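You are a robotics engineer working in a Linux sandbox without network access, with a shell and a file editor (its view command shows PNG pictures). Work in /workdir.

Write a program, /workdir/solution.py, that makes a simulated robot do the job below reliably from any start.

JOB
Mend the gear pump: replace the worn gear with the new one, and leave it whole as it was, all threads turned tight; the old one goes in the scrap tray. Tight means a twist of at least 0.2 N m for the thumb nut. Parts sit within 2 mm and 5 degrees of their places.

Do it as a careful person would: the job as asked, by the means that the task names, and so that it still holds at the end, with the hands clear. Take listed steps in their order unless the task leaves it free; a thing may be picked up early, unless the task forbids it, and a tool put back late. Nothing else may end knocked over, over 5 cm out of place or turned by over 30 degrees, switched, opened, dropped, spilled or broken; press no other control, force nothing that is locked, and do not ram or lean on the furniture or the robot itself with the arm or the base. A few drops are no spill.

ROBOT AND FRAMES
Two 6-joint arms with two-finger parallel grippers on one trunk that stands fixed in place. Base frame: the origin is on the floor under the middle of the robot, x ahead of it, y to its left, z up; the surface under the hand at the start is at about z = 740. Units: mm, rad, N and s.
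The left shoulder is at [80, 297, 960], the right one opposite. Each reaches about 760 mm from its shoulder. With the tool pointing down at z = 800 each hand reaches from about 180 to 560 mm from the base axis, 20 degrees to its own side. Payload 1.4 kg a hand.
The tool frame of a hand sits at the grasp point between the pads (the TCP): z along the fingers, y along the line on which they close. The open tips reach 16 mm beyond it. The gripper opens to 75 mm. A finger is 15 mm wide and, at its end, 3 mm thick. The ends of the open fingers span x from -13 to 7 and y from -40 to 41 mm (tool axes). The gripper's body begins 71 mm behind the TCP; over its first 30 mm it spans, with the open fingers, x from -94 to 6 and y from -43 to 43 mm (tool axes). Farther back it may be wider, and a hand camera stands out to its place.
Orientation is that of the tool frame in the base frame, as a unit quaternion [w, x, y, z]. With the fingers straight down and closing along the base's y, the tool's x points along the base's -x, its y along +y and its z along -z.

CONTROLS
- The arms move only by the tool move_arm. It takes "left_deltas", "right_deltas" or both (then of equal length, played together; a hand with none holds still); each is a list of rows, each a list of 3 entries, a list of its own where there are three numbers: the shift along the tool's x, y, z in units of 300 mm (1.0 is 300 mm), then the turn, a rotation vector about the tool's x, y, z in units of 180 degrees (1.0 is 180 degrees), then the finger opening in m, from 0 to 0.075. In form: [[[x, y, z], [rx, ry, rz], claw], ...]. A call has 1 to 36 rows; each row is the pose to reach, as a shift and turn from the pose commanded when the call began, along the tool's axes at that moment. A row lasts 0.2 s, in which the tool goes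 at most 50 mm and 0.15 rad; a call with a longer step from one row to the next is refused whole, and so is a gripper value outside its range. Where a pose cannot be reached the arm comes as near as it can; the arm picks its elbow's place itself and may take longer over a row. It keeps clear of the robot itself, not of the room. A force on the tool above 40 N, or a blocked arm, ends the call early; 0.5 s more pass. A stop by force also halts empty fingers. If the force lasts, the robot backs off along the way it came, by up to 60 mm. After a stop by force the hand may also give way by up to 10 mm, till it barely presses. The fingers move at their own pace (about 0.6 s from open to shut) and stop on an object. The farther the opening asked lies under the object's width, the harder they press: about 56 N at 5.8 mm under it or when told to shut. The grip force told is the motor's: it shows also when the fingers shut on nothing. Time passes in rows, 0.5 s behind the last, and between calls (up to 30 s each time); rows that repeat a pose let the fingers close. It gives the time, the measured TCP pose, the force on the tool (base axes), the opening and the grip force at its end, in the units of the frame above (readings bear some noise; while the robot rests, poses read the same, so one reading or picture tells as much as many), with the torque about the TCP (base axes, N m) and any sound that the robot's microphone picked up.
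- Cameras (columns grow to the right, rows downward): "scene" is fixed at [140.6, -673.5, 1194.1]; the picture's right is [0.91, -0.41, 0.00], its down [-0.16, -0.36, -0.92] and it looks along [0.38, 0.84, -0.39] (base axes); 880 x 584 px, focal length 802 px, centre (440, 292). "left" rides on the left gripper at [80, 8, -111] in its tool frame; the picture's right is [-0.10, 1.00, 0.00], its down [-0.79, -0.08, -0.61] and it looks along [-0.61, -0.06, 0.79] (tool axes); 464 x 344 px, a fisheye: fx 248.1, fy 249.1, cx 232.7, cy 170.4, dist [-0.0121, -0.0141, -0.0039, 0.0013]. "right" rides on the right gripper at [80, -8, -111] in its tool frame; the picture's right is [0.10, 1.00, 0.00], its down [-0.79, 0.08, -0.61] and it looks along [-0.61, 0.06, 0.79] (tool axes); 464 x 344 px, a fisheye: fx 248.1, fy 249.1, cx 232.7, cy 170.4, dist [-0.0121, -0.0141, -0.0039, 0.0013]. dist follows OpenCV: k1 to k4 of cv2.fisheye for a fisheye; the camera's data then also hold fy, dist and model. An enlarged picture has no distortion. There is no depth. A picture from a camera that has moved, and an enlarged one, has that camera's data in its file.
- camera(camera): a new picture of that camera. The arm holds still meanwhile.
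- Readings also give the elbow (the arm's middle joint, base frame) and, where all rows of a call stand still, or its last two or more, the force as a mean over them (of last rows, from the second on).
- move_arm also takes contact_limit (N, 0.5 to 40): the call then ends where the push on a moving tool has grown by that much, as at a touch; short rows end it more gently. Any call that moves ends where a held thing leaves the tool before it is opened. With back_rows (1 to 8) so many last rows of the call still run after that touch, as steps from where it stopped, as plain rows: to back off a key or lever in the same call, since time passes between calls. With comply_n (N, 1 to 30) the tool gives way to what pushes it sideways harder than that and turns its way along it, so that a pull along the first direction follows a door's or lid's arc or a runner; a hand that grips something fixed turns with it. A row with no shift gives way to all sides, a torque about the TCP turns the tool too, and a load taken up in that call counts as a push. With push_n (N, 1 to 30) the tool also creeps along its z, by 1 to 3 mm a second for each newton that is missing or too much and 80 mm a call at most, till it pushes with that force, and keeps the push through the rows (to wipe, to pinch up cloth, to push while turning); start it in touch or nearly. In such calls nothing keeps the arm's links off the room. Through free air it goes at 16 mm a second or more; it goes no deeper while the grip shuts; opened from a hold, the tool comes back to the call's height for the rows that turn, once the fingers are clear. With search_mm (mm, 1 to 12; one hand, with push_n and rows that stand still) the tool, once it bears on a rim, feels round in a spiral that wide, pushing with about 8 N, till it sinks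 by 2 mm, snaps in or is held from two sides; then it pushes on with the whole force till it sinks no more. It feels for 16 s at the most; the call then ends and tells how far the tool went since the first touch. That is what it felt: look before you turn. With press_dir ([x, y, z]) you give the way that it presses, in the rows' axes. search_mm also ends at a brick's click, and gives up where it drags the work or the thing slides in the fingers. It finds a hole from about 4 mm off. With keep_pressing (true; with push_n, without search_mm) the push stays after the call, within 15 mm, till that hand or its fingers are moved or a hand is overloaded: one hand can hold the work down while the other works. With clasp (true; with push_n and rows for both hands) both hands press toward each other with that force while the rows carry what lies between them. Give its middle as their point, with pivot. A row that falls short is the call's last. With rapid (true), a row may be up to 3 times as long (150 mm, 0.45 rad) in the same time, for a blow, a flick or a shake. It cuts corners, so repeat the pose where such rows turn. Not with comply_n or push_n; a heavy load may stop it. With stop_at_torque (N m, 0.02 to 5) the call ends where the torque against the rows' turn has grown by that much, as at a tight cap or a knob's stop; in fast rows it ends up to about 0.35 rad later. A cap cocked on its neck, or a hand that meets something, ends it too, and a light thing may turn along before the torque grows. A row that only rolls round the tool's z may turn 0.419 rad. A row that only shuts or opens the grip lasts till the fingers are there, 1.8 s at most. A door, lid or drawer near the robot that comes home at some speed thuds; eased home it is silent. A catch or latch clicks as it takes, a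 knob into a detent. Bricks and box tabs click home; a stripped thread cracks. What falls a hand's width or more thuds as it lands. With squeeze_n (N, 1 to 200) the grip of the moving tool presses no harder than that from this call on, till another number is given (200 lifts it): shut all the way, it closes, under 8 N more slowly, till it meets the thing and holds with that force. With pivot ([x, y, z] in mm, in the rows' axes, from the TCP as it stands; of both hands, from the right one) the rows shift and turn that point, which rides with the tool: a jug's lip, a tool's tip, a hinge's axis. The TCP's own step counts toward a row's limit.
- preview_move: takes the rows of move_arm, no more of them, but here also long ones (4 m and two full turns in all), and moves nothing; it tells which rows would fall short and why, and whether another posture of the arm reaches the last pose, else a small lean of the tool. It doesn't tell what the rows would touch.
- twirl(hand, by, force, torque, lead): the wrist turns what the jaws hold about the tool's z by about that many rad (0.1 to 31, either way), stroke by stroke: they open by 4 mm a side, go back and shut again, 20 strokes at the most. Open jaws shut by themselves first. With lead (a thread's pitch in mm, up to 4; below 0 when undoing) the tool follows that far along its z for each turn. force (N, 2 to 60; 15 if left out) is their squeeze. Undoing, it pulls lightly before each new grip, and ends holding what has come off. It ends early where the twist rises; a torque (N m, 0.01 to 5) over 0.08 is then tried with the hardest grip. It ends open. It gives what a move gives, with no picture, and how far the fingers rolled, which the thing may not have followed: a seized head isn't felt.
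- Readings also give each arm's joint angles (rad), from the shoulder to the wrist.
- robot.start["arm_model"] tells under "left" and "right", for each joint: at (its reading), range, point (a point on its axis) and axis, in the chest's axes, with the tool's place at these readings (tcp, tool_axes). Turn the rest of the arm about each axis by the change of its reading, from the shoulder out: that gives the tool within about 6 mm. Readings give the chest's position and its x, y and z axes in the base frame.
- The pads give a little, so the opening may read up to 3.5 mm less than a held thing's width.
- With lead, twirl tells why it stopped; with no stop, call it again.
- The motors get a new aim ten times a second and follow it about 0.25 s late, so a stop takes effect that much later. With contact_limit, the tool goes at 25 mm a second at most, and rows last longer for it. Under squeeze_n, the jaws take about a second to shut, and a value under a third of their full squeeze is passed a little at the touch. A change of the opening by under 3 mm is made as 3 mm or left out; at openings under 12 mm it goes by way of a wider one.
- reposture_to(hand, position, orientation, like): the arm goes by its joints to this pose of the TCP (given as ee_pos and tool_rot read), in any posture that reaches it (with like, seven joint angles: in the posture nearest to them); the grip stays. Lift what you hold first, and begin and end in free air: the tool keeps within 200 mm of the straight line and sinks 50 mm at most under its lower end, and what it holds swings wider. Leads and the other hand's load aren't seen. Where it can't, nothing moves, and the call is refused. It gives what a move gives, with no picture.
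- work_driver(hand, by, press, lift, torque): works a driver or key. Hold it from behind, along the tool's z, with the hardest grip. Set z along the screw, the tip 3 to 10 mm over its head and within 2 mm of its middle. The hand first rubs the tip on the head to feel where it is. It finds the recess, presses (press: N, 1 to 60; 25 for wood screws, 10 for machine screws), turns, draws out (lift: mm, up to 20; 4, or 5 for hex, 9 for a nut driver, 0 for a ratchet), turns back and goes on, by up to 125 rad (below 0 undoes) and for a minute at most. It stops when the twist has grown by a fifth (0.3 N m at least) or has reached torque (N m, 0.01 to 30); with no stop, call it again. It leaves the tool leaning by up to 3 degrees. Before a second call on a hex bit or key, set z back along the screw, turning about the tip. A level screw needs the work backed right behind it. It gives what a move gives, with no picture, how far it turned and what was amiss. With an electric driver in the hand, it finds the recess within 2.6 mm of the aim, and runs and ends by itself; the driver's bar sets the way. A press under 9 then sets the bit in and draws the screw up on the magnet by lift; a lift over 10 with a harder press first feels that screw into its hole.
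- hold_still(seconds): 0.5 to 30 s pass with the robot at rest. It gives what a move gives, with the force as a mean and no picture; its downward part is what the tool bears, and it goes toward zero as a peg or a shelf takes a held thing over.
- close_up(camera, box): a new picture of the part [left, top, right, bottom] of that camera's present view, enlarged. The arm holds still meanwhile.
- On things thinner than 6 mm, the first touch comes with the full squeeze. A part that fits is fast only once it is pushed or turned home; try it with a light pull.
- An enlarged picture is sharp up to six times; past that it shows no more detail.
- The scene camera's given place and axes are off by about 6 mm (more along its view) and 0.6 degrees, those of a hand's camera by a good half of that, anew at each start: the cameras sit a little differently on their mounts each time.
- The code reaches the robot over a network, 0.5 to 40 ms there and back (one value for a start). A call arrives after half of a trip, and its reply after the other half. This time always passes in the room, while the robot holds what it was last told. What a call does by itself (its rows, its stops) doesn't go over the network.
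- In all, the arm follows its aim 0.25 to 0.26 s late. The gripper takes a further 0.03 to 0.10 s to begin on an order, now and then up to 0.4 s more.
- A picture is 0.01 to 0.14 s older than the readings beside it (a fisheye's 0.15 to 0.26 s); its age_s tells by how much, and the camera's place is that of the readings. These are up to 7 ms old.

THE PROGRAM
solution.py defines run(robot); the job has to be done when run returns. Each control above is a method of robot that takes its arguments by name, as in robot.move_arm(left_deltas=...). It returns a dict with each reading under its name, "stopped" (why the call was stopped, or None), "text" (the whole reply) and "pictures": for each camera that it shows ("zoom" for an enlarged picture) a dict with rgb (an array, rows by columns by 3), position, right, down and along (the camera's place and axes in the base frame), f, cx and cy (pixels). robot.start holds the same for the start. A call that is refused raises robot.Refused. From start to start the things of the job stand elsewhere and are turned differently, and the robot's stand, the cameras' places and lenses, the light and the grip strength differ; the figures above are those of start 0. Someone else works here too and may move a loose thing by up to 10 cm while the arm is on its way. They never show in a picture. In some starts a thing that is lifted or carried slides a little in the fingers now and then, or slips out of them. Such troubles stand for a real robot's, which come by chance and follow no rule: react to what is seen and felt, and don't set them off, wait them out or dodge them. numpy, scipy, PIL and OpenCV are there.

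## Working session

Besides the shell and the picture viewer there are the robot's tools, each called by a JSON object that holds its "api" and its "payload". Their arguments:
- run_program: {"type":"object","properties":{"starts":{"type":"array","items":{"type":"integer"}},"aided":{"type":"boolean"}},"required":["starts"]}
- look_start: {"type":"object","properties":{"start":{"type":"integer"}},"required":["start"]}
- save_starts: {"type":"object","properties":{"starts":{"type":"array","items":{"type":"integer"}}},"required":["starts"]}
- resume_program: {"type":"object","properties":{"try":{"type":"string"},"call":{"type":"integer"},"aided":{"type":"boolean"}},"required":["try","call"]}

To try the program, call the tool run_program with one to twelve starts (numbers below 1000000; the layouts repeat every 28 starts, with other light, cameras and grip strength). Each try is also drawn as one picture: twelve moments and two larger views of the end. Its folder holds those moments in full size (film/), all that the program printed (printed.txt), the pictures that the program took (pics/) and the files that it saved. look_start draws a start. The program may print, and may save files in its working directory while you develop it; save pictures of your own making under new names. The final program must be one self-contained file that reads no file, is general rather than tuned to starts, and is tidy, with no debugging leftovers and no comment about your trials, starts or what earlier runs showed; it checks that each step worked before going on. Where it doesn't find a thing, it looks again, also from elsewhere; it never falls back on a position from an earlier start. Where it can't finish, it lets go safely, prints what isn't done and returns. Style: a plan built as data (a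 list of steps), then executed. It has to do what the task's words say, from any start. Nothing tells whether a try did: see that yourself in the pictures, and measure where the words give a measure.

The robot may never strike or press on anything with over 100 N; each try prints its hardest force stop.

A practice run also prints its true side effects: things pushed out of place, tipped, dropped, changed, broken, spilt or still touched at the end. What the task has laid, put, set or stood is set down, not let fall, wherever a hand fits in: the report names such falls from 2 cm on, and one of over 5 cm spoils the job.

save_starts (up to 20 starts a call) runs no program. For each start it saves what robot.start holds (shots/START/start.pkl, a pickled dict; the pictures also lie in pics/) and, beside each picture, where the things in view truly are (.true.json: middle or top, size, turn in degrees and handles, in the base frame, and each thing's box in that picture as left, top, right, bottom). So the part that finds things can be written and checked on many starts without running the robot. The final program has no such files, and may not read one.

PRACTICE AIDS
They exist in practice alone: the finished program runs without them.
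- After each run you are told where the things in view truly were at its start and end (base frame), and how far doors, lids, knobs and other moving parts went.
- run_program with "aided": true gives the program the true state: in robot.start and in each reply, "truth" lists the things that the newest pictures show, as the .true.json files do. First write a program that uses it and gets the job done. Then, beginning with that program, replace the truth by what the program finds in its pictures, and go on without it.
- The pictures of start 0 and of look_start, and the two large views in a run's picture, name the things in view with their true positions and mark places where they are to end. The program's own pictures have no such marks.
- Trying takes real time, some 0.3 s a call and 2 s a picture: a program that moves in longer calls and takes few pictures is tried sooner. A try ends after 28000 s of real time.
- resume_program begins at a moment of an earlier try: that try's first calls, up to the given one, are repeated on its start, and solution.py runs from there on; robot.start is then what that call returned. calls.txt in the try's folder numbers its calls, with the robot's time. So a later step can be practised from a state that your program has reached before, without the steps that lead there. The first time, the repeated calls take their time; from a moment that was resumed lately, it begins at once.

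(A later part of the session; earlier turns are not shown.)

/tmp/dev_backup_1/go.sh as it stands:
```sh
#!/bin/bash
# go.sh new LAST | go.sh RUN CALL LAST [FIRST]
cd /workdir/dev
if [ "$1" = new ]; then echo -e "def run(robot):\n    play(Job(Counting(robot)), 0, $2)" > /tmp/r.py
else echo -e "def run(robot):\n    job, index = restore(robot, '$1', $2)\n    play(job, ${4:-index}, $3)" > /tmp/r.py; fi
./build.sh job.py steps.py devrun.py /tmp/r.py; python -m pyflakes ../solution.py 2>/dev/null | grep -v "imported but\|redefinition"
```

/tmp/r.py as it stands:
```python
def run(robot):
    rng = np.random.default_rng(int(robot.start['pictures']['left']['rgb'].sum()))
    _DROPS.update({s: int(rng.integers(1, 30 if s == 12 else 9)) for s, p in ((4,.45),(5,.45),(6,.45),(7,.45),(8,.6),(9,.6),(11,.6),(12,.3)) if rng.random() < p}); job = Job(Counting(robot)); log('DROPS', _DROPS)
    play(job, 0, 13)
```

```bash
cd /workdir/dev; wc -l *.py; cat go.sh; ls /workdir; ls /workdir/runs 2>/dev/null | tail -5
```

```text
   272 arm.py
    24 base.py
    46 cam.py
    16 dbg.py
    27 devrun.py
     9 ed.py
    26 env.py
   173 geo.py
   471 job.py
    34 log.py
    31 main.py
    10 mont.py
     8 off.py
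     6 offjob.py
   142 shapes.py
    20 stats.py
   383 steps.py
   172 things.py
   198 vision.py
     2 x.py
  2070 total
#!/bin/bash
# go.sh new LAST [DROPS] | go.sh RUN CALL LAST [DROPS] [FIRST]
cd /workdir/dev
if [ "$1" = new ]; then echo -e "def run(robot):\n    rng = np.random.default_rng(int(robot.start['pictures']['left']['rgb'].sum()))\n    _DROPS.update(${3:-[]}); job = Job(Counting(robot)); log('DROPS', _DROPS)\n    play(job, 0, $2)" > /tmp/r.py
else echo -e "def run(robot):\n    job, index = restore(robot, '$1', $2); _DROPS.update(${4:-[]})\n    play(upgrade(job), ${5:-index}, $3)" > /tmp/r.py; fi
./build.sh job.py steps.py main.py devrun.py /tmp/r.py; python -m pyflakes ../solution.py 2>/dev/null | grep -v "imported but\|redefinition"
cd /tmp; python -c "import runpy; runpy.run_path('/workdir/solution.py')" && echo built
dev
pics
runs
shots
solution.py
start0
030_start103
030_start104
030_start105
030_start106
030_start107
```

```bash
cd /workdir/dev; cat geo.py shapes.py vision.py
```

```text
import copy
import functools
from collections import namedtuple

import cv2
import numpy as np
from scipy import ndimage
from scipy.spatial.transform import Rotation

UP = np.array([0.0, 0.0, 1.0])
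TABLE = 740.0


def turn(vector):
    return Rotation.from_rotvec(vector).as_matrix()


def turn_vector(matrix):
    return Rotation.from_matrix(matrix).as_rotvec()


def pose(position=(0, 0, 0), axes=None):
    result = np.eye(4)
    result[:3, 3] = position
    if axes is not None:
        result[:3, :3] = axes
    return result


def upright(position, yaw=0.0):
    return pose(position, turn([0, 0, yaw]))


def inverse(frame):
    return pose(-frame[:3, :3].T @ frame[:3, 3], frame[:3, :3].T)


def apply(frame, points):
    return np.asarray(points, float) @ frame[:3, :3].T + frame[:3, 3]


def shifted(frame, shift):
    return pose(frame[:3, 3] + shift, frame[:3, :3])


def raised(frame, rise):
    return shifted(frame, rise * UP)


def cross(a, b):
    return np.array([a[1] * b[2] - a[2] * b[1], a[2] * b[0] - a[0] * b[2], a[0] * b[1] - a[1] * b[0]])


def unit(vector):
    vector = np.asarray(vector, float)
    return vector / (np.linalg.norm(vector, axis=-1, keepdims=True) + 1e-12)


def yaw_of(frame):
    return np.arctan2(frame[1, 0] - frame[0, 1], frame[0, 0] + frame[1, 1])


def tilt_of(frame):
    return np.degrees(np.arccos(np.clip(frame[2, 2], -1, 1)))


def wrap(angle, period=2 * np.pi):
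    return (angle + period / 2) % period - period / 2


# ---------------------------------------------------------------- shapes

def arc(x, y, radius, start=0, end=360):
    angles = np.radians(np.linspace(start, end, max(4, int(abs(end - start) / 10)), endpoint=end - start != 360))
    return np.c_[x + radius * np.cos(angles), y + radius * np.sin(angles)]


def mirrored(quarter):
    half = np.vstack([quarter, (quarter * [-1, 1])[::-1]])
    return np.vstack([half, -half])


def rounded_box(half_x, half_y, radius):
    return mirrored(arc(half_x - radius, half_y - radius, radius, 0, 90))


class Shape:
    """A rigid thing: the edges that a picture shows of it, and the room that it fills."""

    def __init__(self, low, high, centre):
        self.box = np.array([low, high], float)
        self.low = self.box[0] - 1
        self.grid = np.zeros(np.ceil(np.array(high) - self.low + 2).astype(int)[::-1], np.uint8)
        self.centre = np.array(centre, float)
        self.radius = np.linalg.norm(np.maximum(np.array(high) - self.centre, self.centre - low))
        self.points, self.tangents, self.rods = np.zeros((0, 3)), np.zeros((0, 3)), []
        self.field = None

    def line(self, corners, spacing=2.0):
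        corners = np.asarray(corners, float)
        steps = np.diff(corners, axis=0)
        run = np.r_[0, np.cumsum(np.linalg.norm(steps, axis=1))]
        count = max(2, int(run[-1] / spacing))
        at = (np.arange(count) + 0.5) * run[-1] / count
        self.points = np.vstack([self.points, np.stack([np.interp(at, run, c) for c in corners.T], 1)])
        self.tangents = np.vstack([self.tangents, unit(steps[np.searchsorted(run, at) - 1])])

    def ring(self, outline, z, spacing=2.0):
        closed = np.vstack([outline, outline[:1]])
        self.line(np.c_[closed, np.full(len(closed), z)], spacing)

    def fill(self, outline, z0, z1, value=1):
        layer = np.zeros(self.grid.shape[1:], np.uint8)
        cv2.fillPoly(layer, [np.round((outline - self.low[:2]) * 16).astype(np.int32)], 1, shift=4)
        if value:
            layer = cv2.erode(layer, cv2.getStructuringElement(cv2.MORPH_CROSS, (3, 3)))
        margin = 0.9 if value else -0.9
        heights = self.low[2] + np.arange(len(self.grid))
        for k in np.flatnonzero((heights >= z0 + margin - 1) & (heights <= z1 - margin)):
            self.grid[k][layer > 0] = value

    def rod(self, x, y, radius, z0, z1):
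        self.fill(arc(x, y, radius), z0, z1)
        self.rods.append((x, y, radius, z0, z1))

    def edges(self, eye):
        """Points and tangents of the edges, with the outlines of round parts as seen from eye."""
        points, tangents = [self.points], [self.tangents]
        for x, y, radius, z0, z1 in self.rods:
            heights = np.arange(z0 + 1, z1 - 0.5, 1.2)
            away = np.hypot(eye[0] - x, eye[1] - y)
            if away > 2 * radius:
                for side in (-1, 1):
                    angle = np.arctan2(eye[1] - y, eye[0] - x) + side * np.arccos(radius / away)
                    points.append([[x + radius * np.cos(angle), y + radius * np.sin(angle), z] for z in heights])
                    tangents.append(np.tile(UP, (len(heights), 1)))
        return np.vstack(points), np.vstack(tangents)

    def distance(self, points):
        """About how far the points lie from the shape."""
        if self.field is None:
            self.field = ndimage.distance_transform_edt(self.grid == 0).astype(np.float32) - 1
        cell = np.clip(np.rint(points - self.low), 0, np.array(self.grid.shape[::-1]) - 1).astype(np.int32)
        return np.hypot(self.field[cell[:, 2], cell[:, 1], cell[:, 0]], np.linalg.norm(points - self.low - cell, axis=1))

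    def contains(self, points):
        cell = np.rint(points - self.low).astype(np.int32)
        inside = np.all((cell >= 0) & (cell < self.grid.shape[::-1]), axis=-1)
        cell = cell[inside]
        inside[inside] = self.grid[cell[:, 2], cell[:, 1], cell[:, 0]] > 0
        return inside

    def hides(self, points, eye):
        """Which of the points (in this shape's frame) it hides from the eye."""
        way = unit(eye - points)
        nearest = np.sum((self.centre - points) * way, 1)
        chord = self.radius ** 2 - np.sum((points + way * nearest[:, None] - self.centre) ** 2, 1)
        half = np.sqrt(np.maximum(chord, 0))
        near = (chord > 0) & (nearest + half > 1.5)
        hidden = np.zeros(len(points), bool)
        if near.any():
            first = np.maximum(nearest - half, 1.5)[near]
            depths = first[:, None] + np.arange(0, min(2 * self.radius, 130), 1.5)
            hidden[near] = self.contains(points[near, None] + depths[..., None] * way[near, None]).any(1)
        return hidden


STUDS = [(-27, -46), (27, -46), (27, 46), (-27, 46)]
BORES = [(0, -18), (0, 18)]
GEAR_SEAT, PLATE_SEAT, COVER_SEAT, NUT_SEAT = 11, 42, 50, 58
OUTLINE = mirrored(np.vstack([[[28.0, 28.5]], arc(27, 46, 9.5, -28, 118), [[10.3, 46.1]]]))
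TOOTH = [(13.8, -2.1), (16, -2.35), (18, -1.95), (20.9, -0.6), (20.9, 0.6), (18, 1.95), (16, 2.35), (13.8, 2.1)]
TEETH = np.vstack([np.array(TOOTH) @ turn([0, 0, k * np.pi / 6])[:2, :2].T for k in range(12)])


def make_housing():
    shape = Shape((-55, -80, 0), (55, 80, 72), (0, 0, 30))
    base = rounded_box(54.7, 79.7, 2)
    shape.fill(base, 0, 6)
    shape.ring(base, 5.6, 3)
    for x in (-44, 44):
        for y in (-69, 69):
            shape.ring(arc(x, y, 5.2), 8, 2)
    shape.fill(OUTLINE, 6, 42)
    shape.ring(OUTLINE, 41.7, 3)
    for x, y in STUDS:
        shape.rod(x, y, 3, 42, 69.5)
        shape.ring(arc(x, y, 2), 70, 1)
    for x, y in BORES:
        shape.fill(arc(x, y, 22), 22, 42, 0)
        pocket = arc(x, y, 22.1, -54.5, 234.5) if y > 0 else arc(x, y, 22.1, 125.5, 414.5)
        shape.line(np.c_[pocket, np.full(len(pocket), 41.9)], 2.5)
    for z in np.arange(10, 34):
        for side in (-1, 1):
            shape.fill(rounded_box(12, np.sqrt(13 ** 2 - (z - 21.5) ** 2), 1) + [40 * side, 0], z, z + 1.8)
    return shape


def make_plate():
    shape = Shape((-37, -56, 0), (37, 56, 8), (0, 0, 4))
    shape.fill(OUTLINE, 0, 8)
    shape.ring(OUTLINE, 7.7, 2.5)
    shape.ring(OUTLINE, 0.3, 3)
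    for (x, y), radius in [(stud, 3.7) for stud in STUDS] + [(bore, 6.4) for bore in BORES]:
        shape.fill(arc(x, y, radius), 0, 8, 0)
        shape.ring(arc(x, y, radius), 7.8, 1.2)
    return shape


def make_cover():
    shape = Shape((-37, -56, 0), (37, 56, 22), (0, 0, 8))
    boss = rounded_box(12.6, 30.6, 12.6)
    shape.fill(OUTLINE, 0, 8)
    shape.fill(boss, 8, 22)
    shape.ring(OUTLINE, 7.7, 2.5)
    shape.ring(OUTLINE, 0.3, 3)
    shape.ring(boss, 21.7, 2)
    shape.ring(rounded_box(13, 31, 13), 8.1, 2)
    for x, y in STUDS:
        shape.fill(arc(x, y, 3.7), 0, 8, 0)
        shape.ring(arc(x, y, 3.9), 7.8, 1.2)
    return shape


def make_nut():
    shape = Shape((-13, -13, 0), (13, 13, 24), (0, 0, 18))
    shape.rod(0, 0, 7.5, 0, 15)
    shape.rod(0, 0, 12.7, 15, 24)
    shape.ring(arc(0, 0, 12.5), 23.8, 1.5)
    shape.ring(arc(0, 0, 3.4), 24, 1.0)
    shape.ring(arc(0, 0, 12.7), 15.2, 1.5)
    shape.ring(arc(0, 0, 7.4), 0.3, 1.0)
    return shape


def make_gear():
    shape = Shape((-22, -22, 0), (22, 22, 55), (0, 0, 24))
    shape.fill(TEETH, 11, 31)
    shape.rod(0, 0, 6, 0, 11)
    shape.rod(0, 0, 6, 31, 54)
    for z in (11.1, 30.9):
        shape.ring(TEETH, z, 1.8)
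    for z, radius in ((0.5, 5.6), (11, 6), (31, 6), (54.6, 5.6)):
        shape.ring(arc(0, 0, radius), z, 1.2)
    for x, y in arc(0, 0, 20.9)[::3]:
        shape.line([[x, y, 12], [x, y, 30]], 3)
    return shape


def make_tray():
    shape = Shape((-66, -51, 0), (66, 51, 28), (0, 0, 20))
    outer, inner = rounded_box(64.7, 49.7, 12), rounded_box(62.2, 47.2, 9.5)
    shape.fill(outer, 0, 28)
    shape.fill(inner, 4, 28, 0)
    for outline, z in ((outer, 27.6), (inner, 27.6), (outer, 0.8)):
        shape.ring(outline, z, 3)
    return shape


def make_holder():
    shape = Shape((-96, -26, 0), (96, 26, 18), (0, 0, 12))
    outline = rounded_box(94.8, 24.8, 4)
    shape.fill(outline, 0, 18)
    for z in (0.4, 17.7):
        shape.ring(outline, z, 3)
    for x in (-70, 0, 70):
        shape.ring(arc(x, 0, 7), 18, 2)
    return shape


HOUSING, PLATE, COVER, NUT = make_housing(), make_plate(), make_cover(), make_nut()
GEAR, TRAY, HOLDER = make_gear(), make_tray(), make_holder()


def make_finger(side):
    """The room that a finger fills, in tool axes, with its pad on y = 0."""
    shape = Shape((-95, -27, -72), (9, 27, 18), (-15, 0, -20))
    for z in np.arange(-72, 17):
        back = np.interp(z, [-52, -28, -4, 7, 16], [-94, -40, -21.5, -13.5, -5.5])
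        outer = np.interp(z, [-54, -31, -11.6, 16], [24, 15.8, 7.7, 3]) + 1.5
        shape.fill(np.array([[8.3, -1.5], [8.3, outer], [back, outer], [back, -1.5]]) * [1, side], z, z + 1.8)
    return shape


def make_open_tips():
    """The outline of the wide open fingers as the hand's own camera sees it."""
    shape = Shape((-1, -1, 9), (1, 1, 11), (0, 0, 10))
    for side in (-1, 1):
        for corners, spacing in [([[6.5, 15.8, -31], [6.5, 7.7, -11.6], [6.5, 5.9, -1.3], [6.5, 2.95, 14.8]], 1.2),
                                 ([[6.5, 2.9, 15.1], [6.5, 2.3, 15.9], [6.5, 1.5, 15.9], [6.5, 0, 15]], 0.4),
                                 ([[6.5, 0, 15], [-4, 0, 15.1], [-12, 0, 7.1], [-20, 0, -4]], 1.5)]:
            shape.line((np.array(corners) + [0, 37.5, 0]) * [1, side, 1], spacing)
    return shape


FINGERS, OPEN_TIPS = {side: make_finger(side) for side in (-1, 1)}, make_open_tips()


def fingers(width):
    return [(FINGERS[side], pose([0, side * width / 2, 0])) for side in (-1, 1)]


def box_points(low, high, counts):
    return np.stack(np.meshgrid(*[np.linspace(*ends) for ends in zip(low, high, counts)]), -1).reshape(-1, 3)


@functools.lru_cache(64)
def hand_points(opening):
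    """Points on the outside of the hand, in tool axes; those of its body and camera lie a little beyond it."""
    points = [box_points((-98, -52, -100), (12, 52, -50), (6, 6, 2)), box_points((55, -32, -140), (106, 32, -88), (3, 4, 3)),
              box_points((-88, -48, -220), (0, 48, -130), (3, 3, 3))]
    for z, back, outer in ((16, -4, 3), (7, -12, 4.5), (-4, -20, 6.5), (-16, -29, 10), (-28, -38, 15), (-40, -64, 19), (-52, -90, 24)):
        finger = box_points((back, opening / 2, z), (6.5, opening / 2 + outer, z), (int(3 - back / 10), 2, 1))
        points += [finger, finger * [1, -1, 1]]
    return np.vstack(points)


# ---------------------------------------------------------------- pictures

class View:
    """A picture with its camera's lens and its place in the room."""

    def __init__(self, picture, place):
        self.rgb, self.place = picture.get("rgb"), place
        self.focal = np.array([picture["f"], picture.get("fy", picture["f"])], float)
        self.middle = np.array([picture["cx"], picture["cy"]], float)
        self.dist = picture.get("dist")
        self.eye = place[:3, 3]
        self.tensors, self.weights = {}, 1.0

    def heeding(self, weights):
        """The same picture, with its edges counting only as much as each pixel's weight."""
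        view = copy.copy(self)
        view.tensors, view.weights = {}, weights
        return view

    def seen_from(self, place):
        """The same picture, with the camera's place given in another frame."""
        view = copy.copy(self)
        view.place, view.eye = place, place[:3, 3]
        return view

    def bend(self, angle):
        return 1 + sum(k * angle ** (2 * n + 2) for n, k in enumerate(self.dist))

    def project(self, points):
        local = (np.asarray(points, float) - self.eye) @ self.place[:3, :3]
        if self.dist is None:
            return local[..., :2] / np.maximum(local[..., 2:], 1) * self.focal + self.middle
        off = np.linalg.norm(local[..., :2], axis=-1, keepdims=True) + 1e-9
        angle = np.minimum(np.arctan2(off, local[..., 2:]), 1.5)
        return local[..., :2] / off * angle * self.bend(angle) * self.focal + self.middle

    def rays(self, pixels):
        flat = (np.asarray(pixels, float) - self.middle) / self.focal
        if self.dist is None:
            local = np.concatenate([flat, np.ones_like(flat[..., :1])], -1)
        else:
            angle = off = np.linalg.norm(flat, axis=-1, keepdims=True) + 1e-9
            for _ in range(6):
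                angle = off / self.bend(angle)
            local = np.concatenate([flat / off * np.sin(angle), np.cos(angle)], -1)
        return unit(local) @ self.place[:3, :3].T

    def at_height(self, pixels, z):
        rays = self.rays(pixels)
        return self.eye + rays * (z - self.eye[2]) / np.minimum(rays[..., 2:], -1e-3)

    def shows(self, pixels, margin=3):
        height, width = self.rgb.shape[:2]
        return np.all((pixels > margin) & (pixels < [width - 1 - margin, height - 1 - margin]), -1)

    def scale(self, point):
        """Pixels to the millimetre at a point."""
        return self.focal[0] / np.linalg.norm(point - self.eye)

    def tensor(self, blur):
        if blur not in self.tensors:
            smooth = cv2.GaussianBlur(np.sqrt(self.rgb.astype(np.float32) + 12) * 24, (0, 0), blur)
            smooth += 0.7 * (smooth - smooth.mean(2, keepdims=True))
            gx, gy = (cv2.Sobel(smooth, cv2.CV_32F, *order, ksize=3) * (blur / 8) for order in ((1, 0), (0, 1)))
            self.tensors[blur] = np.dstack([part.mean(2) * self.weights ** 2 for part in (gx * gx - gy * gy, 2 * gx * gy)])
        return self.tensors[blur]

    def edge_strength(self, pixels, normals, blur):
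        """How sharply the colour changes along the normals; below zero where it changes more across them."""
        values = sample(self.tensor(blur), pixels)
        nx, ny = normals[..., 0], normals[..., 1]
        along = values[..., 0] * (nx * nx - ny * ny) + values[..., 1] * 2 * nx * ny
        return np.sign(along) * np.sqrt(np.abs(along))


def sample(image, pixels):
    grid = (np.asarray(pixels) - 0.5).astype(np.float32).reshape(-1, pixels.shape[-2], 2)
    values = cv2.remap(image, grid, None, cv2.INTER_LINEAR)
    return values.reshape(pixels.shape[:-1] + image.shape[2:])


def visible_edges(view, parts, frame, blockers):
    """The edge points of parts (pairs of shape and pose within frame) that the view can see, in that frame."""
    eye = apply(inverse(frame), view.eye)
    points, tangents = [], []
    for shape, place in parts:
        own, along = shape.edges(apply(inverse(place), eye))
        points.append(apply(place, own))
        tangents.append(along @ place[:3, :3].T)
    points, tangents = np.vstack(points), np.vstack(tangents)
    world = apply(frame, points)
    seen = view.shows(view.project(world))
    for shape, place in [(shape, frame @ place) for shape, place in parts] + list(blockers):
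        back = inverse(place)
        seen[seen] = ~shape.hides(apply(back, world[seen]), apply(back, view.eye))
    return points[seen], tangents[seen]


def image_edges(view, frame, points, tangents):
    pixels = view.project(apply(frame, points))
    along = unit(view.project(apply(frame, points + 0.2 * tangents)) - pixels)
    return pixels, along[..., ::-1] * [1, -1]


def nudged(frame, change, centre):
    """The frame shifted by change[:3] and turned by change[3:] about its point centre (room axes)."""
    axes = turn(change[3:]) @ frame[:3, :3]
    return pose(apply(frame, centre) + change[:3] - axes @ centre, axes)


def edge_candidates(view, pixels, normals, reach, blur, keep=5):
    offsets = np.arange(-np.ceil(reach) - 1, np.ceil(reach) + 1.5)
    strength = view.edge_strength(pixels[:, None] + offsets[:, None] * normals[:, None], normals[:, None], blur).clip(0)
    before, here, after = strength[:, :-2], strength[:, 1:-1], strength[:, 2:]
    peak = (here > before) & (here >= after)
    weight = np.where(peak, here ** 2 / (here ** 2 + 3.0 ** 2) * np.minimum(1, 0.6 + here / 40), 0)
    where = offsets[1:-1] + np.where(peak, 0.5 * (after - before) / (2 * here - before - after + 1e-6), 0)
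    best = np.argsort(-weight, 1)[:, :keep]
    return np.take_along_axis(where, best, 1), np.take_along_axis(weight, best, 1)


class Fit:
    def __init__(self, frame, score=0.0, count=0, centre=None, information=None):
        self.frame, self.score, self.count, self.centre, self.information = frame, score, count, centre, information


def align(views, parts, frame, prior, spread, blockers=(), widths=(2.5, 1.2, 0.6, 0.35)):
    """Moves frame till the parts' edges lie on the edges in the views.

    prior is the expected frame and spread its doubt (three shifts in mm, three turns in degrees).
    The score tells which share of the visible edge points found an edge.
    """
    centre = np.mean([apply(place, shape.centre) for shape, place in parts], 0)
    stiffness = np.diag(1 / np.r_[spread[:3], np.radians(spread[3:])] ** 2)
    fit = Fit(frame)
    for stage, width in enumerate(widths):
        if stage % 2 == 0:
            edges = [visible_edges(view, parts, frame, blockers) for view in views]
        slopes, places, weights, blurs = [], [], [], []
        for view, (points, tangents) in zip(views, edges):
            if len(points) < 5:
                continue
            scale = view.scale(apply(frame, centre))
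            pixels, normals = image_edges(view, frame, points, tangents)
            moved = [view.project(apply(nudged(frame, step, centre), points)) for step in np.eye(6) * 1e-3]
            slopes.append(np.sum((np.array(moved) - pixels) * normals, 2).T * 1e3 / scale)
            blur = 1.0 if scale < 4 else 1.6
            where, weight = edge_candidates(view, pixels, normals, max(3 * width * scale, 4), blur)
            places.append(where / scale)
            weights.append(weight)
            blurs.append(np.full((len(points), 1), 0.5 / scale))
        if not slopes:
            return Fit(frame)
        slopes, places, weights, blurs = (np.vstack(item) for item in (slopes, places, weights, blurs))
        drift = np.r_[apply(frame, centre) - apply(prior, centre), turn_vector(frame[:3, :3] @ prior[:3, :3].T)]
        change = np.zeros(6)
        for sigma in width * np.array([1, 1, 0.9, 0.8, 0.7, 0.7]):
            variance = sigma ** 2 + blurs ** 2
            match = weights * np.exp(-(places - (slopes @ change)[:, None]) ** 2 / (2 * variance))
            share = match / (match.sum(1, keepdims=True) + 0.15) / (variance * 6)
            information = slopes.T @ (slopes * share.sum(1, keepdims=True))
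            change = np.linalg.solve(information + stiffness, slopes.T @ (share * places).sum(1) - stiffness @ drift)
        frame = nudged(frame, change, centre)
        near = np.exp(-(places - (slopes @ change)[:, None]) ** 2 / (2 * (0.4 ** 2 + blurs ** 2)))
        fit = Fit(frame, float((weights * near).max(1).mean()), len(slopes), centre, information)
    return fit


def shift_scores(view, parts, frame, shifts, blockers, step, most=160):
    """How well the parts' edges meet the view's at each shift of frame, blurred to suit the step between the shifts."""
    points, tangents = visible_edges(view, parts, frame, blockers)
    if len(points) < 10:
        return np.zeros(len(shifts), np.float32)
    pick = np.linspace(0, len(points) - 1, min(len(points), most)).astype(int)
    _, normals = image_edges(view, frame, points[pick], tangents[pick])
    world = apply(frame, points[pick])
    blur = float(np.clip(np.round(0.6 * step * view.scale(world.mean(0))), 1, 6))
    strength = view.edge_strength(view.project(world + shifts[:, None]), normals, blur)
    return (strength / (np.abs(strength) + 4)).mean(1).astype(np.float32)


def best_shifts(view, parts, frame, reach, blockers=(), step=1.5, most=160):
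    """The level shifts of frame, within reach, at which its edges best meet the view's: (score, frame) pairs."""
    line = np.arange(-np.ceil(reach / step), np.ceil(reach / step) + 1) * step
    shifts = np.stack(np.meshgrid(line, line, [0.0]), -1).reshape(-1, 3)
    scores = shift_scores(view, parts, frame, shifts, blockers, step, most).reshape(len(line), -1)
    peaks = np.flatnonzero((scores >= cv2.dilate(scores, np.ones((5, 5), np.uint8))) & (scores > 0))
    return [(scores.flat[k], shifted(frame, shifts[k])) for k in peaks[np.argsort(-scores.flat[peaks])][:3]]


def search(views, parts, guesses, reach, spread, blockers=(), step=1.5, tries=4, widths=(2.5, 1.2, 0.6, 0.35)):
    """The best fit near any of the guessed frames."""
    starts = [item for guess in guesses for item in best_shifts(views[0], parts, guess, reach, blockers, step)]
    starts.sort(key=lambda item: -item[0])
    fits = [align(views, parts, frame, frame, spread, blockers, widths) for _, frame in starts[:tries]]
    return max(fits, key=lambda fit: fit.score, default=Fit(guesses[0]))
```

```bash
cd /workdir/dev; cat arm.py things.py
```

```text
# ---------------------------------------------------------------- arms

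class Trouble(Exception):
    """Something did not go as planned."""


def tool_pose(point, yaw, pitch=0.0, depth=0.0):
    """The tool pointing down at a point, depth beyond its TCP, with the wrist tipped by pitch to its camera's side."""
    axes = turn([0, 0, yaw]) @ turn([0, -pitch, 0]) @ np.diag([-1.0, 1.0, -1.0])
    return pose(point - depth * axes[:, 2], axes)


def difference(to, since):
    return np.r_[to[:3, 3] - since[:3, 3], turn_vector(to[:3, :3] @ since[:3, :3].T)]


def displaced(frame, change):
    return pose(frame[:3, 3] + change[:3], turn(change[3:]) @ frame[:3, :3])


def nearest_on(way, frame):
    """The pose on a way of poses that is nearest to frame."""
    weights, poses = np.array([1, 1, 1, 60, 60, 60]) ** 2, []
    for start, end in zip(way, way[1:]):
        step = difference(end, start)
        share = (difference(frame, start) * weights) @ step / ((step * weights) @ step + 1e-9)
        poses.append(displaced(start, np.clip(share, 0, 1) * step))
    return min(poses, key=lambda item: difference(frame, item) ** 2 @ weights)


class Arm:
    """One arm. Its motors' readings are off from the true pose; sights of a landmark correct them.

    The error has lasting offsets and a passing play, each of the six joints and of the place, and
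    three entries for the landmark's own place and yaw. The joints are springs: the command leads the
    goal by as much as the effort (a force at the held thing) asks for, and by a trim against friction.
    """

    OFFSETS = np.r_[np.radians([0.7, 1.0, 1.2, 2.5, 2.0, 4.0]), 4.0, 4.0, 5.0]
    PLAY = np.r_[np.radians([0.15, 0.1, 0.15, 0.4, 0.3, 0.3]), 0.5, 0.5, 0.5]
    STIFFNESS = np.array([80, 80, 80, 40, 10, 10]) * 1e3

    def __init__(self, robot, side):
        self.robot, self.side = robot, side
        self.sign = 1 if side == "left" else -1
        self.base = np.array([60.0, 300.0 * self.sign, robot.start["chest position"][2]])
        right, along = unit([-0.098 * self.sign, 0.9952, 0]), unit([-0.6093, -0.06 * self.sign, 0.7907])
        self.mount = pose([80.5, 8 * self.sign, -110.5], np.c_[right, np.cross(along, right), along])
        self.lens = robot.start["pictures"][side]
        self.take_readings(robot.start)
        self.command = self.goal = self.read
        self.opening = min(self.width, 75.0)
        self.trim, self.effort, self.lever = np.zeros(6), np.zeros(3), np.zeros(3)
        self.held = self.held_width = self.hold = self.landmark = None
        self.parked = self.hold_seen = False
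        self.error = np.zeros(21)
        self.doubt = np.diag(np.r_[self.OFFSETS, self.PLAY, 0, 0, 0] ** 2)
        self.last_sight = self.read
        self.learn(self.sensitivity(self.read, self.read[:3, 3]), np.zeros(6), np.diag([6.0, 6, 6, 9, 9, 9]) ** 2)

    def take_readings(self, reply):
        w, *xyz = reply[self.side + "_tool_rot"]
        self.read = pose(reply[self.side + "_ee_pos"], Rotation.from_quat([*xyz, w]).as_matrix())
        self.force = np.array(reply[self.side + "_force"], float)
        self.torque = np.array(reply[self.side + "_torque"], float)
        self.width = float(reply[self.side + "_gripper_width"])

    def links(self, read):
        """Axes and points of the joints at a pose, and how far (mm) that pose lies within the arm's limits."""
        x, _, z = read[:3, :3].T
        wrist = read[:3, 3] - 44 * x - 166.4 * z
        out = unit((wrist - self.base) * [1, 1, 0])
        across = cross(UP, out)
        swing = unit(cross(z, across))
        pitch = wrist - 74 * cross(across, swing)
        shoulder = self.base + 20 * out
        span = np.linalg.norm(pitch - shoulder)
        slope = np.arctan2((pitch - shoulder) @ UP, (pitch - shoulder) @ out)
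        slope += np.arccos(np.clip((264 ** 2 + span ** 2 - 252.3 ** 2) / (2 * 264 * span), -1, 1))
        elbow = shoulder + 264 * (np.cos(slope) * out + np.sin(slope) * UP)
        bend = np.arctan2(cross(pitch - elbow, wrist - pitch) @ across, (pitch - elbow) @ (wrist - pitch)) - 0.24
        roll = np.arctan2(cross(x, -swing) @ z, -x @ swing)
        slack = min(516.3 - span, span - 150, (1.536 - abs(bend)) * 150, (2.059 - abs(roll)) * 100)
        axes, points = [UP, across, across, across, swing, z], [self.base, shoulder, elbow, pitch, wrist, wrist]
        return np.array(axes), np.array(points), slack

    def sensitivity(self, read, point):
        axes, points, _ = self.links(read)
        slopes = np.hstack([np.vstack([np.cross(axes, point - points).T, axes.T]), np.eye(6, 3)])
        return np.hstack([slopes, slopes, np.zeros((6, 3))])

    def true_for(self, read):
        return displaced(read, self.sensitivity(read, read[:3, 3]) @ self.error)

    def read_for(self, true):
        read = true
        for _ in range(3):
            read = displaced(true, -self.sensitivity(read, read[:3, 3]) @ self.error)
        return read

    @property
    def tool(self):
        return self.true_for(self.read)

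    @property
    def aim(self):
        return self.true_for(self.goal)

    def slack(self, true):
        return self.links(self.read_for(true))[2]

    def bearing(self, point):
        return np.arctan2(point[1] - self.base[1], point[0] - self.base[0])

    def heading(self, frame):
        """The hand's yaw, counted within the range of its wrist."""
        middle = self.bearing(frame[:3, 3])
        return middle + wrap(np.arctan2(-frame[0, 1], frame[1, 1]) - middle)

    def within_reach(self, true, margin=5):
        inward = unit((self.base - true[:3, 3]) * [1, 1, 0])
        tries = (shifted(true, inward * step) for step in range(0, 300, 6))
        return next((item for item in tries if self.slack(item) > margin), true)

    def learn(self, slopes, miss, noise):
        moved = difference(self.read, self.last_sight)
        kept = np.exp(-(np.linalg.norm(moved[:3]) + 200 * np.linalg.norm(moved[3:])) / 400 - 0.15)
        fade = np.r_[np.ones(9), np.full(9, kept), np.ones(3)]
        self.doubt = self.doubt * np.outer(fade, fade) + np.diag(np.r_[np.zeros(9), self.PLAY ** 2, 0, 0, 0] * (1 - fade ** 2))
        miss = miss + slopes @ (self.error * (1 - fade))
        gain = self.doubt @ slopes.T @ np.linalg.inv(slopes @ self.doubt @ slopes.T + noise)
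        self.error = self.error * fade + gain @ miss
        self.doubt = self.doubt - gain @ slopes @ self.doubt
        self.last_sight = self.read

    def set_landmark(self, frame):
        self.landmark = upright([*frame[:2, 3], TABLE], yaw_of(frame))
        self.doubt[18:, :] = self.doubt[:, 18:] = 0
        self.doubt[18:, 18:] = np.diag([40.0, 40.0, 0.3]) ** 2

    def anchor(self, fit):
        """Corrects the arm, and the landmark's place, from a fit of the landmark."""
        point = apply(fit.frame, fit.centre)
        miss = np.r_[apply(self.landmark, fit.centre) - point, difference(self.landmark, fit.frame)[3:]]
        noise = np.linalg.inv(fit.information + np.eye(6) * 1e-3) + np.diag(np.r_[0.1, 0.1, 0.15, [0.002] * 3] ** 2)
        slopes = self.sensitivity(self.read, point)
        slopes[[0, 1, 5], [18, 19, 20]] = -1
        self.learn(slopes, miss, noise)
        x, y, yaw = self.error[18:]
        self.landmark = nudged(self.landmark, np.array([x, y, 0, 0, 0, yaw]), fit.centre)
        self.error[18:] = 0

    def command_for(self, goal):
        slopes = self.sensitivity(goal, goal[:3, 3])[:, :6]
        wrench = np.r_[self.effort, cross(goal[:3, :3] @ self.lever, self.effort)]
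        return displaced(goal, self.trim + slopes @ (slopes.T @ wrench / self.STIFFNESS))

    def send(self, commands, opening=None, **options):
        """Plays poses of the motors, one a row; returns why they were cut short, if they were."""
        self.opening = self.opening if opening is None else float(np.clip(opening, 0, 75))
        poses = [self.command]
        for command in commands:
            start, step = poses[-1], difference(command, poses[-1])
            count = int(max(np.linalg.norm(step[:3]) / 48, np.linalg.norm(step[3:]) / 0.148)) + 1
            poses += [displaced(start, step * (k + 1) / count) for k in range(count)]
        for first in range(1, len(poses), 36):
            way = poses[first - 1:first + 36]
            steps = [inverse(way[0]) @ command for command in way[1:]]
            rows = [[list(step[:3, 3] / 300), list(turn_vector(step[:3, :3]) / np.pi), self.opening / 1000] for step in steps]
            reply = self.robot.move_arm(**{self.side + "_deltas": rows}, **options)
            self.take_readings(reply)
            self.command = way[-1]
            if reply["stopped"] or "approached as far as" in reply["text"] or "ound" in reply["text"]: log('   STOP', self.side, short(reply)[:400])  #DEV
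            if reply["stopped"] or ("approached as far as" in reply["text"] and self.links(way[-1])[2] < 0):
                reset = "the commanded pose is now the measured one" in reply["text"]
                self.command, self.goal = self.read if reset else nearest_on(way, self.command_for(self.read)), self.read
                if reply["stopped"] and "torque grew" not in reply["stopped"]:
                    self.pause(1)
                    raise Trouble(f"the {self.side} arm {reply['stopped']}")
                self.check_hold()
                return reply["stopped"] or "out of reach"
        self.check_hold()
        return None

    def check_hold(self):
        if self.held and self.width < self.held_width - 5:
            thing, self.held = self.held, None
            log('   SLIP', thing.name, 'at', (self.tool @ self.hold)[:3, 3], 'since', round(_R[0].t - getattr(self, 't0', 0), 1), 'from', thing.frame[:3, 3], 'call', _R[0].n)  #DEV
            thing.frame, thing.lost, thing.astray = self.tool @ self.hold, True, thing.seat is None
            self.relax()
            raise Trouble(f"the {thing.name} slipped out of the fingers")

    def way(self, start, end, pace=30, depth=0, swing=0.14):
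        """True poses, a row apart, that take the point at depth along a straight line."""
        points = [apply(frame, [0, 0, depth]) for frame in (start, end)]
        yaws = [self.heading(frame) for frame in (start, end)]
        tips = [turn([0, 0, -yaw]) @ frame[:3, :3] for yaw, frame in zip(yaws, (start, end))]
        tipping = turn_vector(tips[1] @ tips[0].T)
        angle = np.hypot(yaws[1] - yaws[0], np.linalg.norm(tipping))
        count = int(np.ceil(max(np.linalg.norm(points[1] - points[0]) / pace, angle / swing, 1e-3)))
        poses = []
        for share in np.arange(1, count + 1) / count:
            axes = turn([0, 0, yaws[0] + share * (yaws[1] - yaws[0])]) @ turn(share * tipping) @ tips[0]
            poses.append(pose(points[0] + share * (points[1] - points[0]) - depth * axes[:, 2], axes))
        return poses

    def move(self, *targets, opening=None, pace=30, depth=0, swing=0.14, **options):
        poses = [self.aim]
        for target in targets:
            poses += self.way(poses[-1], target, pace, depth, swing)
        commands = [self.command_for(self.read_for(frame)) for frame in poses[1:]]
        self.goal = self.read_for(poses[-1])
        return self.send(commands + commands[-1:], opening, **options)

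    def settle(self, *targets, within=1.5, height=2.0, tries=5, **options):
        """Moves through free air and works off what sag and friction leave of the way."""
        stopped = self.move(*targets, **options)
        for count in range(tries + 1):
            miss = difference(self.goal, self.read)
            near = max(np.linalg.norm(miss[:2]), np.linalg.norm(miss[3:]) * 50) < within and abs(miss[2]) < height
            if stopped or near or count == tries:
                break
            self.trim = self.trim + 0.7 * miss / max(1, np.linalg.norm(miss[:3]) / 25, np.linalg.norm(miss[3:]) / 0.1)
            stopped = self.send([self.command_for(self.goal)])
        log('    settle', count, near, dd(miss), 'trim', dd(self.trim))  #DEV
        return stopped

    def exert(self, *efforts):
        """Changes the force that the hand exerts, a row for each value, without changing its goal."""
        commands = []
        for self.effort in np.array(efforts, float):
            commands.append(self.command_for(self.goal))
        return self.send(commands)

    def relax(self):
        """Takes the place where the hand has got to for its goal, so that it doesn't jump when it lets go."""
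        self.goal = self.read
        self.exert(np.zeros(3))

    def pause(self, seconds=0.5):
        self.take_readings(self.robot.hold_still(seconds=seconds))
        self.check_hold()

    def grip(self, opening):
        return self.send([self.command_for(self.goal)], opening)

    def wide_view(self):
        return View(self.robot.camera(camera=self.side)["pictures"][self.side], self.tool @ self.mount)

    def close_view(self, points, margin):
        """An enlarged picture of some points in the room, with a margin (mm) about them."""
        place = self.tool @ self.mount
        lens = View(self.lens, place)
        pixels, border = lens.project(points), margin * lens.scale(points.mean(0))
        size = np.array(lens.rgb.shape[1::-1])
        low = np.clip(pixels.min(0) - border, 0, size - 40)
        high = np.clip(pixels.max(0) + border, low + 40, size)
        return View(self.robot.close_up(camera=self.side, box=[*map(int, low), *map(int, high)])["pictures"]["zoom"], place)

    def fingers(self):
        return [(shape, self.tool @ place) for shape, place in fingers(self.width)]

    def calibrate(self):
        """Finds how the camera sits on its mount from the open fingertips; returns how well they were seen."""
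        view = self.close_view(apply(self.tool, OPEN_TIPS.points), 10)
        fit = search([view.seen_from(self.mount)], [(OPEN_TIPS, pose())], [pose()], 16, [6, 6, 6, 0.2, 0.2, 0.2], step=1)
        if fit.score > 0.6:
            self.mount = inverse(fit.frame) @ self.mount
        log('calibrate', self.side, round(fit.score, 2), self.mount[:3, 3])  #DEV
        return fit.score > 0.6


# ---------------------------------------------------------------- things

# A grip suits a range of tilts (degrees). The fingers open by play more than its width, close at a height on the
# thing's axis, across that axis unless endwise, and their tips reach below that point.
Grip = namedtuple("Grip", "tilts height width below endwise play", defaults=[False, 20])

# tint: hue against the table's (redness, blueness); period: the turn after which it looks the same;
# rests: the tilts in which it can lie; weight in N; grips: the best first; entry: how far it slides into its seat.
Kind = namedtuple("Kind", "shape tint period rests weight grips entry", defaults=[(0,), 0, [None], 0])
BLUE, RED, BRASS, BROWN, BEIGE, GREY = (-0.08, 0.12), (0.3, -0.02), (0.07, -0.22), (0.15, -0.15), (0.05, -0.11), None
NUT_GRIPS = [Grip((0, 135), 19.5, 25, 8), Grip((135, 180), 7, 15, 5), Grip((15, 150), 19.5, 25, 3), Grip((55, 125), 12, 24, 7, True)]
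GEAR_GRIPS = [Grip((0, 60), 46, 12, 11), Grip((60, 180), 21, 41, 10), Grip((15, 130), 44, 12, 4), Grip((40, 180), 21, 41, 3),
              Grip((120, 180), 5, 12, 3)]
KINDS = {
    "pump": Kind(HOUSING, BLUE, np.pi),
    "gear holder": Kind(HOLDER, BLUE, np.pi),
    "scrap tray": Kind(TRAY, RED, np.pi),
    "cover": Kind(COVER, GREY, np.pi, (0,), 5.0, [Grip((0, 90), 18.5, 26, 8.5)], 20),
    "wear plate": Kind(PLATE, BEIGE, np.pi, (0,), 1.0, [Grip((0, 90), 5.5, 56, 3.5)], 28),
    "thumb nut": Kind(NUT, BRASS, 0, (0, 71, 90, 180), 0.6, NUT_GRIPS, 12),
    "new gear": Kind(GEAR, BRASS, np.pi / 6, (0, 38, 90, 123), 2.3, GEAR_GRIPS, 20),
}
KINDS["worn gear"] = KINDS["new gear"]._replace(tint=BROWN)
KINDS["sound gear"] = KINDS["new gear"]._replace(tint=GREY)


class Thing:
    """frame is where it was last seen, and seat its pose in the pump for as long as it sits there.

    It is astray from a fall till it rests on the bare table or in the hand again.
    """

    def __init__(self, name, seat=None):
        self.name, self.kind, self.seat = name, KINDS[name], seat
        self.shape, self.round = self.kind.shape, self.kind.period < 1
        self.parts = [(self.shape, pose())]
        self.frame, self.grip = None, self.kind.grips[0]
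        self.lost, self.astray = seat is None, False

    def resting(self, axes, point):
        """Its frame when it rests with these axes on a level top, with its centre over point."""
        centre, lowest = axes @ self.shape.centre, (self.shape.points @ axes[2]).min()
        return pose(np.asarray(point) - [centre[0], centre[1], lowest if axes[2, 2] < 0.99 else 0], axes)

    def poses(self, point):
        """All the ways in which it may rest at a point, in coarse steps."""
        for tilt in np.radians(self.kind.rests):
            yaws = np.radians(range(0, 360, 15)) if np.sin(tilt) > 0.1 else [0]
            for yaw in yaws:
                for phase in np.arange(0, self.kind.period or 0.1, np.radians(15 if yaw or tilt else 7.5)):
                    yield self.resting(turn([0, 0, yaw]) @ turn([0, tilt, 0]) @ turn([0, 0, phase]), point)

    def tumbles(self):
        """All the ways in which a fall may have left it turned, in coarse steps."""
        for tilt in np.radians(range(0, 181 if self.round else 76, 15)):
            for lean in np.linspace(0, 2 * np.pi, max(1, int(24 * np.sin(tilt))), endpoint=False):
                for spin in np.arange(0, max(self.kind.period - 0.1, 0.1), np.radians(15)):
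                    yield turn([tilt * np.cos(lean), tilt * np.sin(lean), 0]) @ turn([0, 0, spin])

    def cloud(self, frame):
        return apply(frame, np.vstack([apply(place, shape.points[::3]) for shape, place in self.parts]))

    def grips(self):
        """The grips that suit it as it lies: with wide open fingers first, then for tight places."""
        suited = [grip for grip in self.kind.grips if grip.tilts[0] <= tilt_of(self.frame) <= grip.tilts[1]]
        return [grip._replace(play=play) for grip in suited for play in (20, 9)]

    def opening(self):
        return min(75, self.grip.width + self.grip.play)

    def grasp(self, yaw, pitch, rise=0.0):
        """The tool's pose for taking it, with the yaw nearest to the given one at which the fingers fit it."""
        depth = 16 - (self.grip.below - max(6.5 * np.sin(pitch), -4 * np.sin(pitch))) / np.cos(pitch)
        lean = None
        if not self.round:
            yaw += wrap(yaw_of(self.frame) + np.pi / 2 - yaw, np.pi)
            lean = self.frame[:3, :3] @ turn([0, 0, -yaw_of(self.frame)]) if tilt_of(self.frame) > 3 else None
        elif 15 < tilt_of(self.frame) < 165:
            yaw += wrap(np.arctan2(self.frame[1, 2], self.frame[0, 2]) + self.grip.endwise * np.pi / 2 - yaw, np.pi)
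        return pose(apply(self.frame, [0, 0, self.grip.height]), lean) @ tool_pose(rise * UP, yaw, pitch, depth)


class Spot:
    """A place on a level top, where a thing is to rest at a tilt (degrees), turned in any way."""

    period, hover = 0, 30

    def __init__(self, point, tilt=0):
        self.point, self.tilt = np.array(point, float), tilt

    def frame_for(self, thing, frame):
        hinge = unit(cross(UP, frame[:3, 2]))
        return thing.resting(turn(hinge * np.radians(self.tilt - tilt_of(frame))) @ frame[:3, :3], self.point)


class Seat:
    """A part's pose in the pump; it also fits there when turned by a multiple of period."""

    def __init__(self, pump, local, period):
        self.pump, self.local, self.period = pump, local, period
        self.hover = 80 - local[2, 3]

    @property
    def point(self):
        return apply(self.pump.frame, self.local[:3, 3])

    def frame_for(self, thing, frame):
        off = wrap(yaw_of(self.pump.frame @ self.local) - yaw_of(frame), self.period) if self.period else 0
        return upright(self.point, yaw_of(frame) + off)


# ---------------------------------------------------------------- the table from above

CELL = 4.0
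CELLS = np.stack(np.meshgrid(np.arange(160, 740, CELL), np.arange(-620, 640, CELL), [TABLE], indexing="ij"), -1)[:, :, 0]


def tints(view, hidden):
    """For each pixel: redness, blueness and lightness against the table's colour, and whether no hidden cloud covers it."""
    free = np.ones(view.rgb.shape[:2], np.uint8)
    for cloud in hidden:
        cv2.fillConvexPoly(free, cv2.convexHull(np.rint(view.project(cloud)).astype(np.int32)), 0)
    free = cv2.erode(free, np.ones((7, 7), np.uint8)).astype(np.float32)
    colour = np.log(cv2.GaussianBlur(view.rgb.astype(np.float32), (0, 0), 0.8) + 8)
    pixels = view.project(CELLS[8:-40:3, 50:-10:3])
    colour -= np.median(sample(colour, pixels)[sample(free, pixels) > 0.9], 0)
    return np.dstack([colour[..., 0] - colour[..., 1], colour[..., 2] - colour[..., 1], colour.mean(2), free])


def from_above(view, image, height):
    return sample(image, view.project(CELLS + height * UP))


def looks_bare(tint):
    return (np.hypot(tint[..., 0], tint[..., 1]) < 0.05) & (tint[..., 2] > -0.4) & (tint[..., 2] < 0.25)


def colour_match(tint, kind):
    along = tint[..., :2] @ unit(kind.tint)
    return np.clip(along / np.linalg.norm(kind.tint), 0, 1) * (along > 0.85 * np.hypot(tint[..., 0], tint[..., 1]))


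def likely_places(view, tint, kind, keep=3):
    """Where on the table a thing of this kind may lie, going by its colour and size: the best points first."""
    if kind.tint is GREY:
        match = np.clip(np.abs(tint[..., 2] - cv2.blur(tint[..., 2], (61, 61))) / 0.15, 0, 1)
    else:
        match = colour_match(tint, kind)
    match = from_above(view, (match * tint[..., 3]).astype(np.float32), min(kind.shape.centre[2], 22))
    half = kind.shape.box[1, :2] - 3
    steps = np.arange(-np.ceil(half.max() / CELL) - 6, np.ceil(half.max() / CELL) + 7) * CELL
    offsets = np.stack(np.meshgrid(steps, steps, indexing="ij"), -1)
    yaws = np.radians(np.arange(-90, 90, 10)) if kind.period > 1 else [0.0]
    scores = []
    for yaw in yaws:
        beyond = (np.abs(offsets @ turn([0, 0, yaw])[:2, :2]) - half).max(-1)
        inside, around = beyond < 0, (beyond > 6) & (beyond < 20)
        scores.append(cv2.filter2D(match, -1, inside / inside.sum() - around / around.sum(), borderType=cv2.BORDER_CONSTANT))
    best = np.max(scores, 0)
    peaks = np.argwhere((best >= cv2.dilate(best, np.ones((11, 11), np.uint8))) & (best > 0.15))
    peaks = sorted(map(tuple, peaks), key=lambda cell: -best[cell])[:keep]
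    return [CELLS[cell] for cell in peaks]


def hand_clouds(tool, opening):
    """The hand as three convex clouds of points: its body and its fingers."""
    points = hand_points(opening)
    fingers = points[(points[:, 2] > -53) & (np.abs(points[:, 1]) < opening / 2 + 25)]
    body = box_points((-98, -54, -100), (8, 54, -64), (4, 6, 2))
    return [apply(tool, cloud) for cloud in (body, fingers[fingers[:, 1] >= 0], fingers[fingers[:, 1] <= 0])]
```

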